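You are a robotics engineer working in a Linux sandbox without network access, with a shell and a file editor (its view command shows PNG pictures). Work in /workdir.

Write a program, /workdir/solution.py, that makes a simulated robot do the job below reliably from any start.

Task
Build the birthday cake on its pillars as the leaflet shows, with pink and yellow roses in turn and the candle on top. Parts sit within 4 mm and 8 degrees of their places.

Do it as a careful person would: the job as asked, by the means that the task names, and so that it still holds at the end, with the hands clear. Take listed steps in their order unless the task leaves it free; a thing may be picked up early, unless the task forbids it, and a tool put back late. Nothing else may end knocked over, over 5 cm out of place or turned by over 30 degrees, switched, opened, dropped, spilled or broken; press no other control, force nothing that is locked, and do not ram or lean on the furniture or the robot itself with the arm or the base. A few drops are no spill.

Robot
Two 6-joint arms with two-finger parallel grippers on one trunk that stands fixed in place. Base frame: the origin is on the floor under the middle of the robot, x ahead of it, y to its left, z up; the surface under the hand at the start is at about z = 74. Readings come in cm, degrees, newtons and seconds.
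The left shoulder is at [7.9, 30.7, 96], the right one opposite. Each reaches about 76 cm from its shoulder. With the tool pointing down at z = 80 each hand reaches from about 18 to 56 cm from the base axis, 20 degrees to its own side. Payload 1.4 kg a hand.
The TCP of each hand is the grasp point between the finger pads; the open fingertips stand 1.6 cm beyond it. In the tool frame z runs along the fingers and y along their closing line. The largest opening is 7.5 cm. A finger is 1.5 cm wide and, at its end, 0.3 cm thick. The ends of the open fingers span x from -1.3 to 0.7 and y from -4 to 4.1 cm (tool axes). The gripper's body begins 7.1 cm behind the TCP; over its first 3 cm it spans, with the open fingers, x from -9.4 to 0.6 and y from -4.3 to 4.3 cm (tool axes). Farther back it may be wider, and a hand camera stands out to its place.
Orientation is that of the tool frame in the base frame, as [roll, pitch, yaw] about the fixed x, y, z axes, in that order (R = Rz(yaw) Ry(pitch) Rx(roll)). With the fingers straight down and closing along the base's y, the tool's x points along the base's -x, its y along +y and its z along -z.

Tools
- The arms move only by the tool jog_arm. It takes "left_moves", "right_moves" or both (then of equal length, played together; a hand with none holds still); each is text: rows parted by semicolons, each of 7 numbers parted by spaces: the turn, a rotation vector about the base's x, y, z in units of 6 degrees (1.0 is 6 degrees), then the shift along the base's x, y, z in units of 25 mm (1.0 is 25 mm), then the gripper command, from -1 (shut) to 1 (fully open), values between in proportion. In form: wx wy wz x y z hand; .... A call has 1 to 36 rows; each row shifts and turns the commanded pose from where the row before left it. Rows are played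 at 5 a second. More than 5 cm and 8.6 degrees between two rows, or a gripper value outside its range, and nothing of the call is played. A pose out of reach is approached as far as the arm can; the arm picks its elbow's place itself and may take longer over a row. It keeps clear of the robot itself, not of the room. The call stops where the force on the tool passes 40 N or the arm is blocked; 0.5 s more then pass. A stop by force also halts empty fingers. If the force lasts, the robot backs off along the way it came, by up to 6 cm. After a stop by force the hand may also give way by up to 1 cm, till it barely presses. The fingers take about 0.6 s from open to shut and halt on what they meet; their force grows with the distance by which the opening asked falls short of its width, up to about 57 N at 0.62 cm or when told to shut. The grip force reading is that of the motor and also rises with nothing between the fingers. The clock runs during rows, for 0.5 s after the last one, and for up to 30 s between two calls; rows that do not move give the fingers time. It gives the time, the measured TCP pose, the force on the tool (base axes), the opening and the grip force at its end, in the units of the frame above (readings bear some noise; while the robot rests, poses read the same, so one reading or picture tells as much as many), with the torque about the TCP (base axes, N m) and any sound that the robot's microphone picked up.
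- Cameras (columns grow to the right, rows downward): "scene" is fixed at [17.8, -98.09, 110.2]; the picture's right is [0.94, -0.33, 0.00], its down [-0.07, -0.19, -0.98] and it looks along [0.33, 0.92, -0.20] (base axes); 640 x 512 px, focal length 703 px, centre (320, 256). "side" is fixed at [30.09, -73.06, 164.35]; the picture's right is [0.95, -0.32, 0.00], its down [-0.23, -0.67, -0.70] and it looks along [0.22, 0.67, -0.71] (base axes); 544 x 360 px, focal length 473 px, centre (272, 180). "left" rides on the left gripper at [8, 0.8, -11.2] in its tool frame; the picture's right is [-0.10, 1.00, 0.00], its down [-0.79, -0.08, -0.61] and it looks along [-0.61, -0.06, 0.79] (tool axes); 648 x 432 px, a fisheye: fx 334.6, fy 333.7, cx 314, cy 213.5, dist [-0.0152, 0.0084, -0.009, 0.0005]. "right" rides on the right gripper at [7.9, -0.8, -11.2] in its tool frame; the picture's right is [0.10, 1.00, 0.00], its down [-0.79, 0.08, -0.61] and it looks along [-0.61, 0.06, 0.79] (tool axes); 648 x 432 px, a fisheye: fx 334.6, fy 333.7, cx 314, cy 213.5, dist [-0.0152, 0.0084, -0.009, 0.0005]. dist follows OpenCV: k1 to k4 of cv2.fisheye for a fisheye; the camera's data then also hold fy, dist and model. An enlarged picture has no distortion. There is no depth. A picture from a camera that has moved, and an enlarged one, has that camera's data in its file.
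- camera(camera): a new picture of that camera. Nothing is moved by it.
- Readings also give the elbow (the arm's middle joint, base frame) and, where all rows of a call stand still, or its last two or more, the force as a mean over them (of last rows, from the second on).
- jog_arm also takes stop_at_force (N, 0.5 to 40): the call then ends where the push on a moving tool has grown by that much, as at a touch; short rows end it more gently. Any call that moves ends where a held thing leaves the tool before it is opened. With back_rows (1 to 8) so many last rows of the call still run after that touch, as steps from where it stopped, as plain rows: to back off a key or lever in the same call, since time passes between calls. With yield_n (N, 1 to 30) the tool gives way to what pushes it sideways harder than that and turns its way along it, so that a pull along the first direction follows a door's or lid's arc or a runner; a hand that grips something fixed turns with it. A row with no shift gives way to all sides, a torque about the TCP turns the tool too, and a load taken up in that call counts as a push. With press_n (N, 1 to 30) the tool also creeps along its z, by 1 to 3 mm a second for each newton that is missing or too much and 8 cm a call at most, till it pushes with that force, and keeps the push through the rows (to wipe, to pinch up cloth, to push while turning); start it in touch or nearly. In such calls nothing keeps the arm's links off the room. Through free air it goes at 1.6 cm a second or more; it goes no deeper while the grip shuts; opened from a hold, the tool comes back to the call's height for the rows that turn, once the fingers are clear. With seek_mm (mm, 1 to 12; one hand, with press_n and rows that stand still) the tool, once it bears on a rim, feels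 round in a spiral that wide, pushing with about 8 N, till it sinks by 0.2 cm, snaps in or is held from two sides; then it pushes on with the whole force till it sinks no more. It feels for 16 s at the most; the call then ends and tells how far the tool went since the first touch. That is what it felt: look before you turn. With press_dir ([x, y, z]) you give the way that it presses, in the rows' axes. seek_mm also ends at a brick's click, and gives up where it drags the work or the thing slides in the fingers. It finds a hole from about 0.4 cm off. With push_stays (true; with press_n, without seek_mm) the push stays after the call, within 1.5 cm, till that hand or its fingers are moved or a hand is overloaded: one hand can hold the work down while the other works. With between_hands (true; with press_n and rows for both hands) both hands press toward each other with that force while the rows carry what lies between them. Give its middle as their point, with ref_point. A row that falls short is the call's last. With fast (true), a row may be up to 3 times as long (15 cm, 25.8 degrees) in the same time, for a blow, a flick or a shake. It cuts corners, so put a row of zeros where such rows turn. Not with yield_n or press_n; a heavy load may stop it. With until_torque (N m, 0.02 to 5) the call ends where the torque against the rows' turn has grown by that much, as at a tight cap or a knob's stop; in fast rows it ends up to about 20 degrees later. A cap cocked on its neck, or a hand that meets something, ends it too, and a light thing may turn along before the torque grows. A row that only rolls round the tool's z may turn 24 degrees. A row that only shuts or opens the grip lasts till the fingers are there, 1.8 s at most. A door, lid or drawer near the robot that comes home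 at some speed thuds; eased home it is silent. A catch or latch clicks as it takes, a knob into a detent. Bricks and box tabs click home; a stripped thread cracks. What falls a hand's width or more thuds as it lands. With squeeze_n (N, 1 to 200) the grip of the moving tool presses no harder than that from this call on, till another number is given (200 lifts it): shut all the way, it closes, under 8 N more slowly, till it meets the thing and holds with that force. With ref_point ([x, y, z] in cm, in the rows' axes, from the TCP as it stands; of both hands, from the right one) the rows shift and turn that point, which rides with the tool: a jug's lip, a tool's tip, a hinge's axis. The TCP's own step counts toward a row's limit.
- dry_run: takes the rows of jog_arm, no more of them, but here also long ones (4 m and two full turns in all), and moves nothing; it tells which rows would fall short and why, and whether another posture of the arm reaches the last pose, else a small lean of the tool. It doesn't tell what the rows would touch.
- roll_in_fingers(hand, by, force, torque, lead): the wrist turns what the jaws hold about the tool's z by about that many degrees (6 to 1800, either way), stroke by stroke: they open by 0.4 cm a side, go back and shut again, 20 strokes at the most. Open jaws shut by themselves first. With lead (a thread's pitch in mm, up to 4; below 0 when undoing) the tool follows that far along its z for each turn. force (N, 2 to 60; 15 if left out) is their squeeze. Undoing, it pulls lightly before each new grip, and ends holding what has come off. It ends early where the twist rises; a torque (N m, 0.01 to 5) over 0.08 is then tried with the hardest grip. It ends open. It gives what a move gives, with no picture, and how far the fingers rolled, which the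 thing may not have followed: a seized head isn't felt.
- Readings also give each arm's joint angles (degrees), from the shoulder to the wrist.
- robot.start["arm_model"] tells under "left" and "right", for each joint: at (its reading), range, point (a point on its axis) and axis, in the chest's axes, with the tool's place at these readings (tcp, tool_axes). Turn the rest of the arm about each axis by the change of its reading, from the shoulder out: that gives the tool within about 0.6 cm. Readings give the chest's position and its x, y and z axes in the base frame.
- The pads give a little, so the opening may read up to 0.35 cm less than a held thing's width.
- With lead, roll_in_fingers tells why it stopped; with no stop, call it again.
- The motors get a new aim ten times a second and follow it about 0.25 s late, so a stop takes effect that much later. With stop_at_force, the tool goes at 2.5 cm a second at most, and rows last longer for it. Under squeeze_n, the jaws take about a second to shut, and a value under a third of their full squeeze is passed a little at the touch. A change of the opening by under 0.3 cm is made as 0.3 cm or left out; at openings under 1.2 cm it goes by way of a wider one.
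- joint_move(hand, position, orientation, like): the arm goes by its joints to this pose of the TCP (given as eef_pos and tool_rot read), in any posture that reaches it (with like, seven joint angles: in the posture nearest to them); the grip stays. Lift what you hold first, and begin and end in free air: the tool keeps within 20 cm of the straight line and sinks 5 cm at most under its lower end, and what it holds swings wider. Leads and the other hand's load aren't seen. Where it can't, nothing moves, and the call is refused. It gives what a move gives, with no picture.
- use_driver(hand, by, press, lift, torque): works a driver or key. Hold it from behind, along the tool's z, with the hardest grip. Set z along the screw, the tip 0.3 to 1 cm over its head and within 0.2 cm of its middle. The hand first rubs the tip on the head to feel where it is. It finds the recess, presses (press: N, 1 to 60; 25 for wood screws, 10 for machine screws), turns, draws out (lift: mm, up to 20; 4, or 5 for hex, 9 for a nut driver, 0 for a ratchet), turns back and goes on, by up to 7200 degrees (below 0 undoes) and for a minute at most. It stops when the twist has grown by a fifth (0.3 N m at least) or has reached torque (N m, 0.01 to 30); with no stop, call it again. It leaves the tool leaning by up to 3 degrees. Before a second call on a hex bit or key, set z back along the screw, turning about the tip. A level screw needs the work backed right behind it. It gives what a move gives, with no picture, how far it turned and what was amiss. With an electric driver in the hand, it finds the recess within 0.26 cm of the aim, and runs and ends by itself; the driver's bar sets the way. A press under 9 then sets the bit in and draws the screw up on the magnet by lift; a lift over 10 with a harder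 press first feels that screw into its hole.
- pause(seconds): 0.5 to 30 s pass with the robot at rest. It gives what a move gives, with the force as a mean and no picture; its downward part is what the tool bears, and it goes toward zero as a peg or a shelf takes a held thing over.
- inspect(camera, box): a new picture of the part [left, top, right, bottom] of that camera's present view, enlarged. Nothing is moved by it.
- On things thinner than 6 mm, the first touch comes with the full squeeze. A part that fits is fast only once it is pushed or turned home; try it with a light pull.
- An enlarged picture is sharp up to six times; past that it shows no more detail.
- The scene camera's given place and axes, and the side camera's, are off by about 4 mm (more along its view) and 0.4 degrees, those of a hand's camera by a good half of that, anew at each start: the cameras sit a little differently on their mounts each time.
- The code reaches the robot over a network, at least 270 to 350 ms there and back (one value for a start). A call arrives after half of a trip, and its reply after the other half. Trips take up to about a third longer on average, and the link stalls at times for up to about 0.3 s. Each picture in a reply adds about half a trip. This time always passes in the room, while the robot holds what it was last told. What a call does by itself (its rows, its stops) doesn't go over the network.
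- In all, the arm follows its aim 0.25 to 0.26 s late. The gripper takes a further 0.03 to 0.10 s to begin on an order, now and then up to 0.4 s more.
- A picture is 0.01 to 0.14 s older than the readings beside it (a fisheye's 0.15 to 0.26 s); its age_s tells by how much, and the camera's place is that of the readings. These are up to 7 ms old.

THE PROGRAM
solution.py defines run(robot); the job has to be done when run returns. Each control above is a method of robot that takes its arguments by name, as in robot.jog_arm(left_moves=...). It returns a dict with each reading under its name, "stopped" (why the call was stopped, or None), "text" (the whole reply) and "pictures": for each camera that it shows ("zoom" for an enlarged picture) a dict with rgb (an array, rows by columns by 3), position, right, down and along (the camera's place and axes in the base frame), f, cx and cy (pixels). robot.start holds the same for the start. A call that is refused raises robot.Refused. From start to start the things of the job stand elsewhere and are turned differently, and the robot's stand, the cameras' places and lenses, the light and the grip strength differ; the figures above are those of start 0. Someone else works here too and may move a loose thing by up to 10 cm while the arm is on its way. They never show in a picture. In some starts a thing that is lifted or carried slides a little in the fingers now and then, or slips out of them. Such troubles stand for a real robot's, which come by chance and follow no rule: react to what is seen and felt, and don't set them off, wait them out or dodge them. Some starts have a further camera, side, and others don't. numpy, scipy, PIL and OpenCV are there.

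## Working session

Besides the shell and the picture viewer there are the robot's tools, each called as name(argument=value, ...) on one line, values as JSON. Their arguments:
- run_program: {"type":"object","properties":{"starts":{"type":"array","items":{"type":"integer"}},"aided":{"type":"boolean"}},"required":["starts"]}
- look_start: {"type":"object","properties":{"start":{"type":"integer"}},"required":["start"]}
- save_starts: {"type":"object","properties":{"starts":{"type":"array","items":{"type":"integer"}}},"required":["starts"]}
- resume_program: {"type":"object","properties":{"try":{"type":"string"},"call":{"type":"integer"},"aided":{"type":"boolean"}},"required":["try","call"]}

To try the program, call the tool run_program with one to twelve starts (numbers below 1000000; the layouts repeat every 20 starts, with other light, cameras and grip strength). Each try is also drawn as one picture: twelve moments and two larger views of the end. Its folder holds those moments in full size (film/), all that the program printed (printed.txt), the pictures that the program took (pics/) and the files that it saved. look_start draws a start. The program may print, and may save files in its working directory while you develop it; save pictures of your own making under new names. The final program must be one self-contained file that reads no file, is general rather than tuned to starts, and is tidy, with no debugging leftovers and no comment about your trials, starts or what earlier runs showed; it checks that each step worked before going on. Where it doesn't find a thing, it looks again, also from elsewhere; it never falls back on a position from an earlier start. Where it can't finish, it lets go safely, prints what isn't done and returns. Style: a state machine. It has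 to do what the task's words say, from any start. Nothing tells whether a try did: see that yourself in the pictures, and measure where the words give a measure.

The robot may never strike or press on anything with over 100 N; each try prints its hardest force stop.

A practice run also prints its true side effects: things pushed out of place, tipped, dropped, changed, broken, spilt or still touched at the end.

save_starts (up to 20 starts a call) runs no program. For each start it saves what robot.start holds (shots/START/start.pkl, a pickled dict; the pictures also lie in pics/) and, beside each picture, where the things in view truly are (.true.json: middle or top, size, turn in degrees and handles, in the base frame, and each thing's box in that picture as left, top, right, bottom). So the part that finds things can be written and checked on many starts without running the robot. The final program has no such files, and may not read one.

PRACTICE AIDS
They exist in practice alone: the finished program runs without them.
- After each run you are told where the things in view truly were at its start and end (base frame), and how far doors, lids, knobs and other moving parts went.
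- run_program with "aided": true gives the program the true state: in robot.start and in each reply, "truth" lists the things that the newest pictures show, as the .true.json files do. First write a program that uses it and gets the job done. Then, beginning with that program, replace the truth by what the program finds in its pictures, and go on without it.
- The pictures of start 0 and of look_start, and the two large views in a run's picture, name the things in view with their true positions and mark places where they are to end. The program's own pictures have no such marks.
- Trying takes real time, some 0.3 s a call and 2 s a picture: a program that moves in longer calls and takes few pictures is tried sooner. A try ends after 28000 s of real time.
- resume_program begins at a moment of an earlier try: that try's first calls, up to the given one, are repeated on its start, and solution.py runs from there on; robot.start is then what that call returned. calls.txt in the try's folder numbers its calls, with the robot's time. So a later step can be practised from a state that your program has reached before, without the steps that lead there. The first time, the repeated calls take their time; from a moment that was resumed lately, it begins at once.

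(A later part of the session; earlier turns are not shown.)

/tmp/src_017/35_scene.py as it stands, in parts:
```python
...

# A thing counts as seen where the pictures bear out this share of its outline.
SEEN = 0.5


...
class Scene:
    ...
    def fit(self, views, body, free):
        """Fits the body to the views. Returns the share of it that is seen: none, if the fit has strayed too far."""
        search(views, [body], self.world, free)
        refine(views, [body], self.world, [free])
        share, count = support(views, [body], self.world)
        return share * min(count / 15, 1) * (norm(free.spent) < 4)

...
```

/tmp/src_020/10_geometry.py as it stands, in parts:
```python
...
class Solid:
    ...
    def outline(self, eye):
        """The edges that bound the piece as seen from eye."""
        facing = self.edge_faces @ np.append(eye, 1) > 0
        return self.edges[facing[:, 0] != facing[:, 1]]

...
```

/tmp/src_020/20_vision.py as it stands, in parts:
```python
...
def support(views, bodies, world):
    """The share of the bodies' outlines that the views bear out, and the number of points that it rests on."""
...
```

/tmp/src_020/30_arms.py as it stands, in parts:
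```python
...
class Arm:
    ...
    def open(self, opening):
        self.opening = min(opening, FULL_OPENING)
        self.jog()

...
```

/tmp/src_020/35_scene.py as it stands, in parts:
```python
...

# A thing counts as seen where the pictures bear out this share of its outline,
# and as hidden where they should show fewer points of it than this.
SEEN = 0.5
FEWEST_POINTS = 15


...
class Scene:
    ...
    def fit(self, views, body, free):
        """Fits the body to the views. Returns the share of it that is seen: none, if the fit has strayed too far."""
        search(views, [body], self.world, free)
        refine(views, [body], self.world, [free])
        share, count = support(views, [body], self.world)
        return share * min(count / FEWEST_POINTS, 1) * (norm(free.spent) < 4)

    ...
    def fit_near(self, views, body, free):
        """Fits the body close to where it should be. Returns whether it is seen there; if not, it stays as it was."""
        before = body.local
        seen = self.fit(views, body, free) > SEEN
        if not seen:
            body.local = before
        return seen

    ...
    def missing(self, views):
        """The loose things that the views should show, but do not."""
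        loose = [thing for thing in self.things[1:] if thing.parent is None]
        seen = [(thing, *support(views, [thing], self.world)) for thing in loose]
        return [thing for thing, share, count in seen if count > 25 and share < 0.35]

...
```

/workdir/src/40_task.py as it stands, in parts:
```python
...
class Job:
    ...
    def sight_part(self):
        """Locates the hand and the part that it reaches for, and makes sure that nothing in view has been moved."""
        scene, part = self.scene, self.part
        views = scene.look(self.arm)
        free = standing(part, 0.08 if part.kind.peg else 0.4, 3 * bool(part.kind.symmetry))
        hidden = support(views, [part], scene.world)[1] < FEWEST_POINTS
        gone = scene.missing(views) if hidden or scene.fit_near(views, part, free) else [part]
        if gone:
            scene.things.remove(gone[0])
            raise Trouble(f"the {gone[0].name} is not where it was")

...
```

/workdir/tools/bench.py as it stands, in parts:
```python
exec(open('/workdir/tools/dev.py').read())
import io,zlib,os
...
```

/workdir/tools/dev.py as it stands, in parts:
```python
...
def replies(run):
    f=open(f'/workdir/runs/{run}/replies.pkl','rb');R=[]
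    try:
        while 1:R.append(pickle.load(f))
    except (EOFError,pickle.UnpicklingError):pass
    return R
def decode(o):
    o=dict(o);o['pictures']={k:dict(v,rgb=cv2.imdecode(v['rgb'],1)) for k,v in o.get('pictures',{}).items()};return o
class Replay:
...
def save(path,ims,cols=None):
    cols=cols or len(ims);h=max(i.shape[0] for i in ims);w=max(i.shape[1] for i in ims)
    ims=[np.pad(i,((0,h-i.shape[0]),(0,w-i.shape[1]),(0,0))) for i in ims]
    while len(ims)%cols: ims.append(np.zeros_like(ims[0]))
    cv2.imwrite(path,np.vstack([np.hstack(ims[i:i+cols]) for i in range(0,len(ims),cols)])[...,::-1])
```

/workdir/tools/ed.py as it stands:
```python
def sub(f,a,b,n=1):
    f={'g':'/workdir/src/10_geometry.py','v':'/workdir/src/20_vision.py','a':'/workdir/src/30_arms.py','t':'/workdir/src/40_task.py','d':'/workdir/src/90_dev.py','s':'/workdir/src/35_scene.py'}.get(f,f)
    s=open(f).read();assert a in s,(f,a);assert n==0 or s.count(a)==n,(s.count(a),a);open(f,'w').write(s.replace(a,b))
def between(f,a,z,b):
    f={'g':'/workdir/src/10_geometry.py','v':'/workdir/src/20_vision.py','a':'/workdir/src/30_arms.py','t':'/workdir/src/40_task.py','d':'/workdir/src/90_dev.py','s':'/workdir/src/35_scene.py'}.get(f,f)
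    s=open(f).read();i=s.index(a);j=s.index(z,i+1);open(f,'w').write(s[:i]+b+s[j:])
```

View /tmp/m.png

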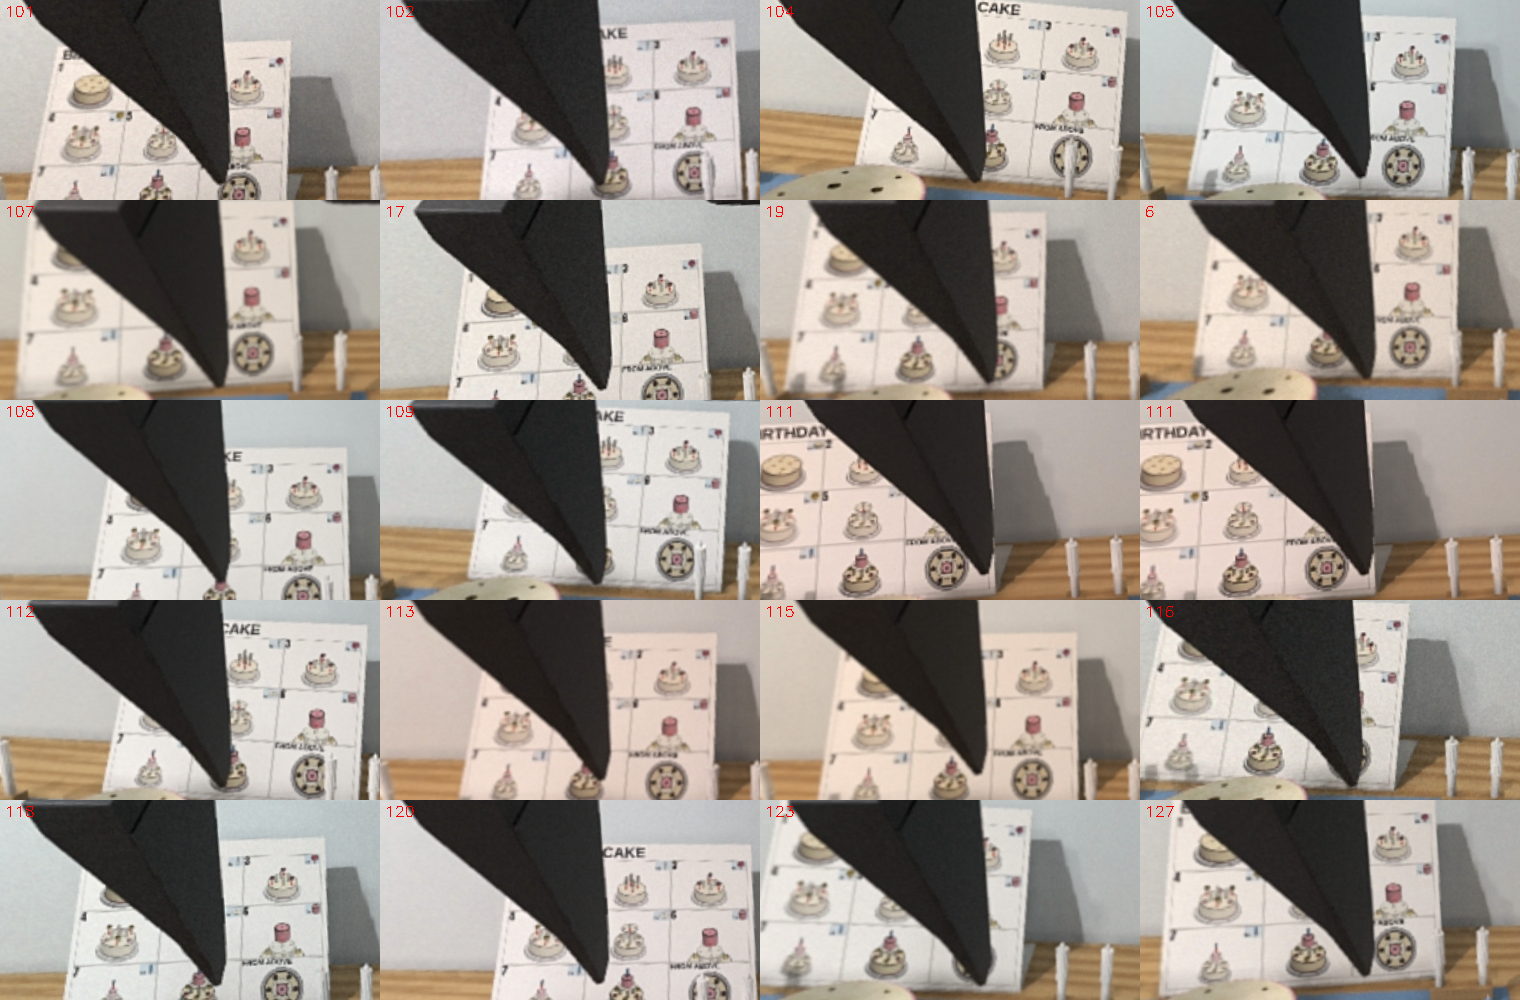

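View /workdir/runs/020_start127/film.png

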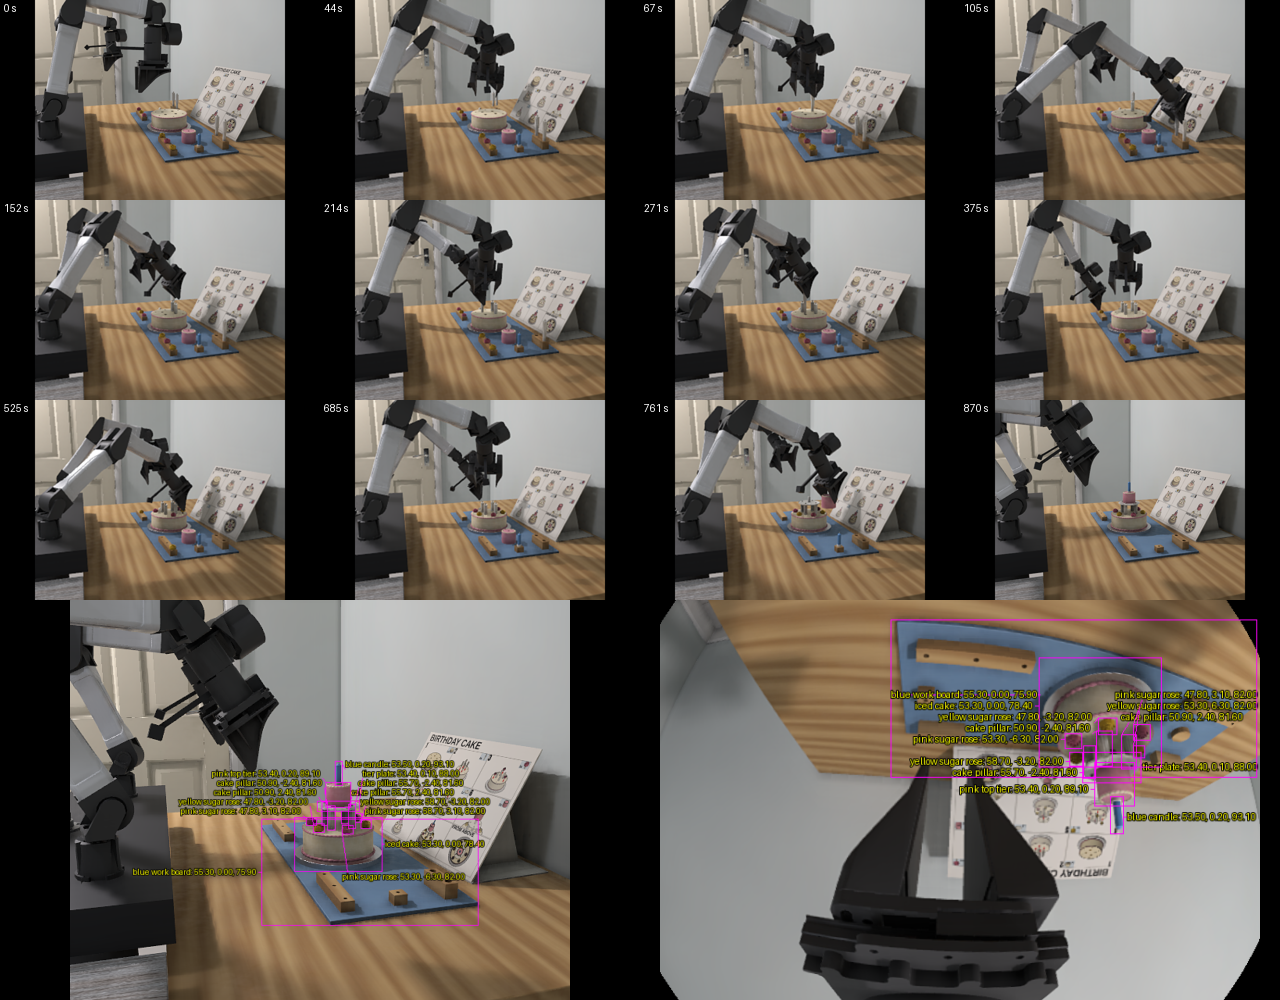

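```bash
cd /workdir && python3 - <<'EOF'
exec(open('tools/ed.py').read())
sub('t','''        hidden = support(views, [part], scene.world)[1] < FEWEST_POINTS
        gone = scene.missing(views) if hidden or scene.fit_near(views, part, free) else [part]
''','''        # A part on its peg cannot have slid: even if hidden or faint, it is there unless plainly missing.
        gone = scene.missing(views) if scene.fit_near(views, part, free) or part.kind.peg else [part]
''')
sub('s','''# A thing counts as seen where the pictures bear out this share of its outline,
# and as hidden where they should show fewer points of it than this.
SEEN = 0.5
FEWEST_POINTS = 15
''','''# A thing counts as seen where the pictures bear out this share of its outline.
SEEN = 0.5
''')
sub('s','min(count / FEWEST_POINTS, 1)','min(count / 15, 1)')
EOF
cat > /tmp/t3.py <<'EOF'
exec(open('/workdir/tools/dev.py').read())
import os
ims=[]
for d in sorted(glob.glob('/workdir/runs/020_*')+glob.glob('/workdir/runs/019_*')+glob.glob('/workdir/runs/018_start10*')):
    R=replies(os.path.basename(d))
    r=[r for r in R if r[0]=='inspect' and r[1]['camera']=='left'][4]
    im=decode(r[2])['pictures']['zoom']['rgb'][::-1,::-1].astype(float)
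    im=cv2.resize(np.clip(im*240/np.percentile(im,95),0,255).astype(np.uint8),(400,400))
    cv2.putText(im,d.split('start')[1],(4,16),0,.5,(255,0,0),1);ims.append(im)
save('/tmp/m.png',ims,4)
EOF
python3 /tmp/t3.py
```

```text
(no output)
```

View /tmp/m.png

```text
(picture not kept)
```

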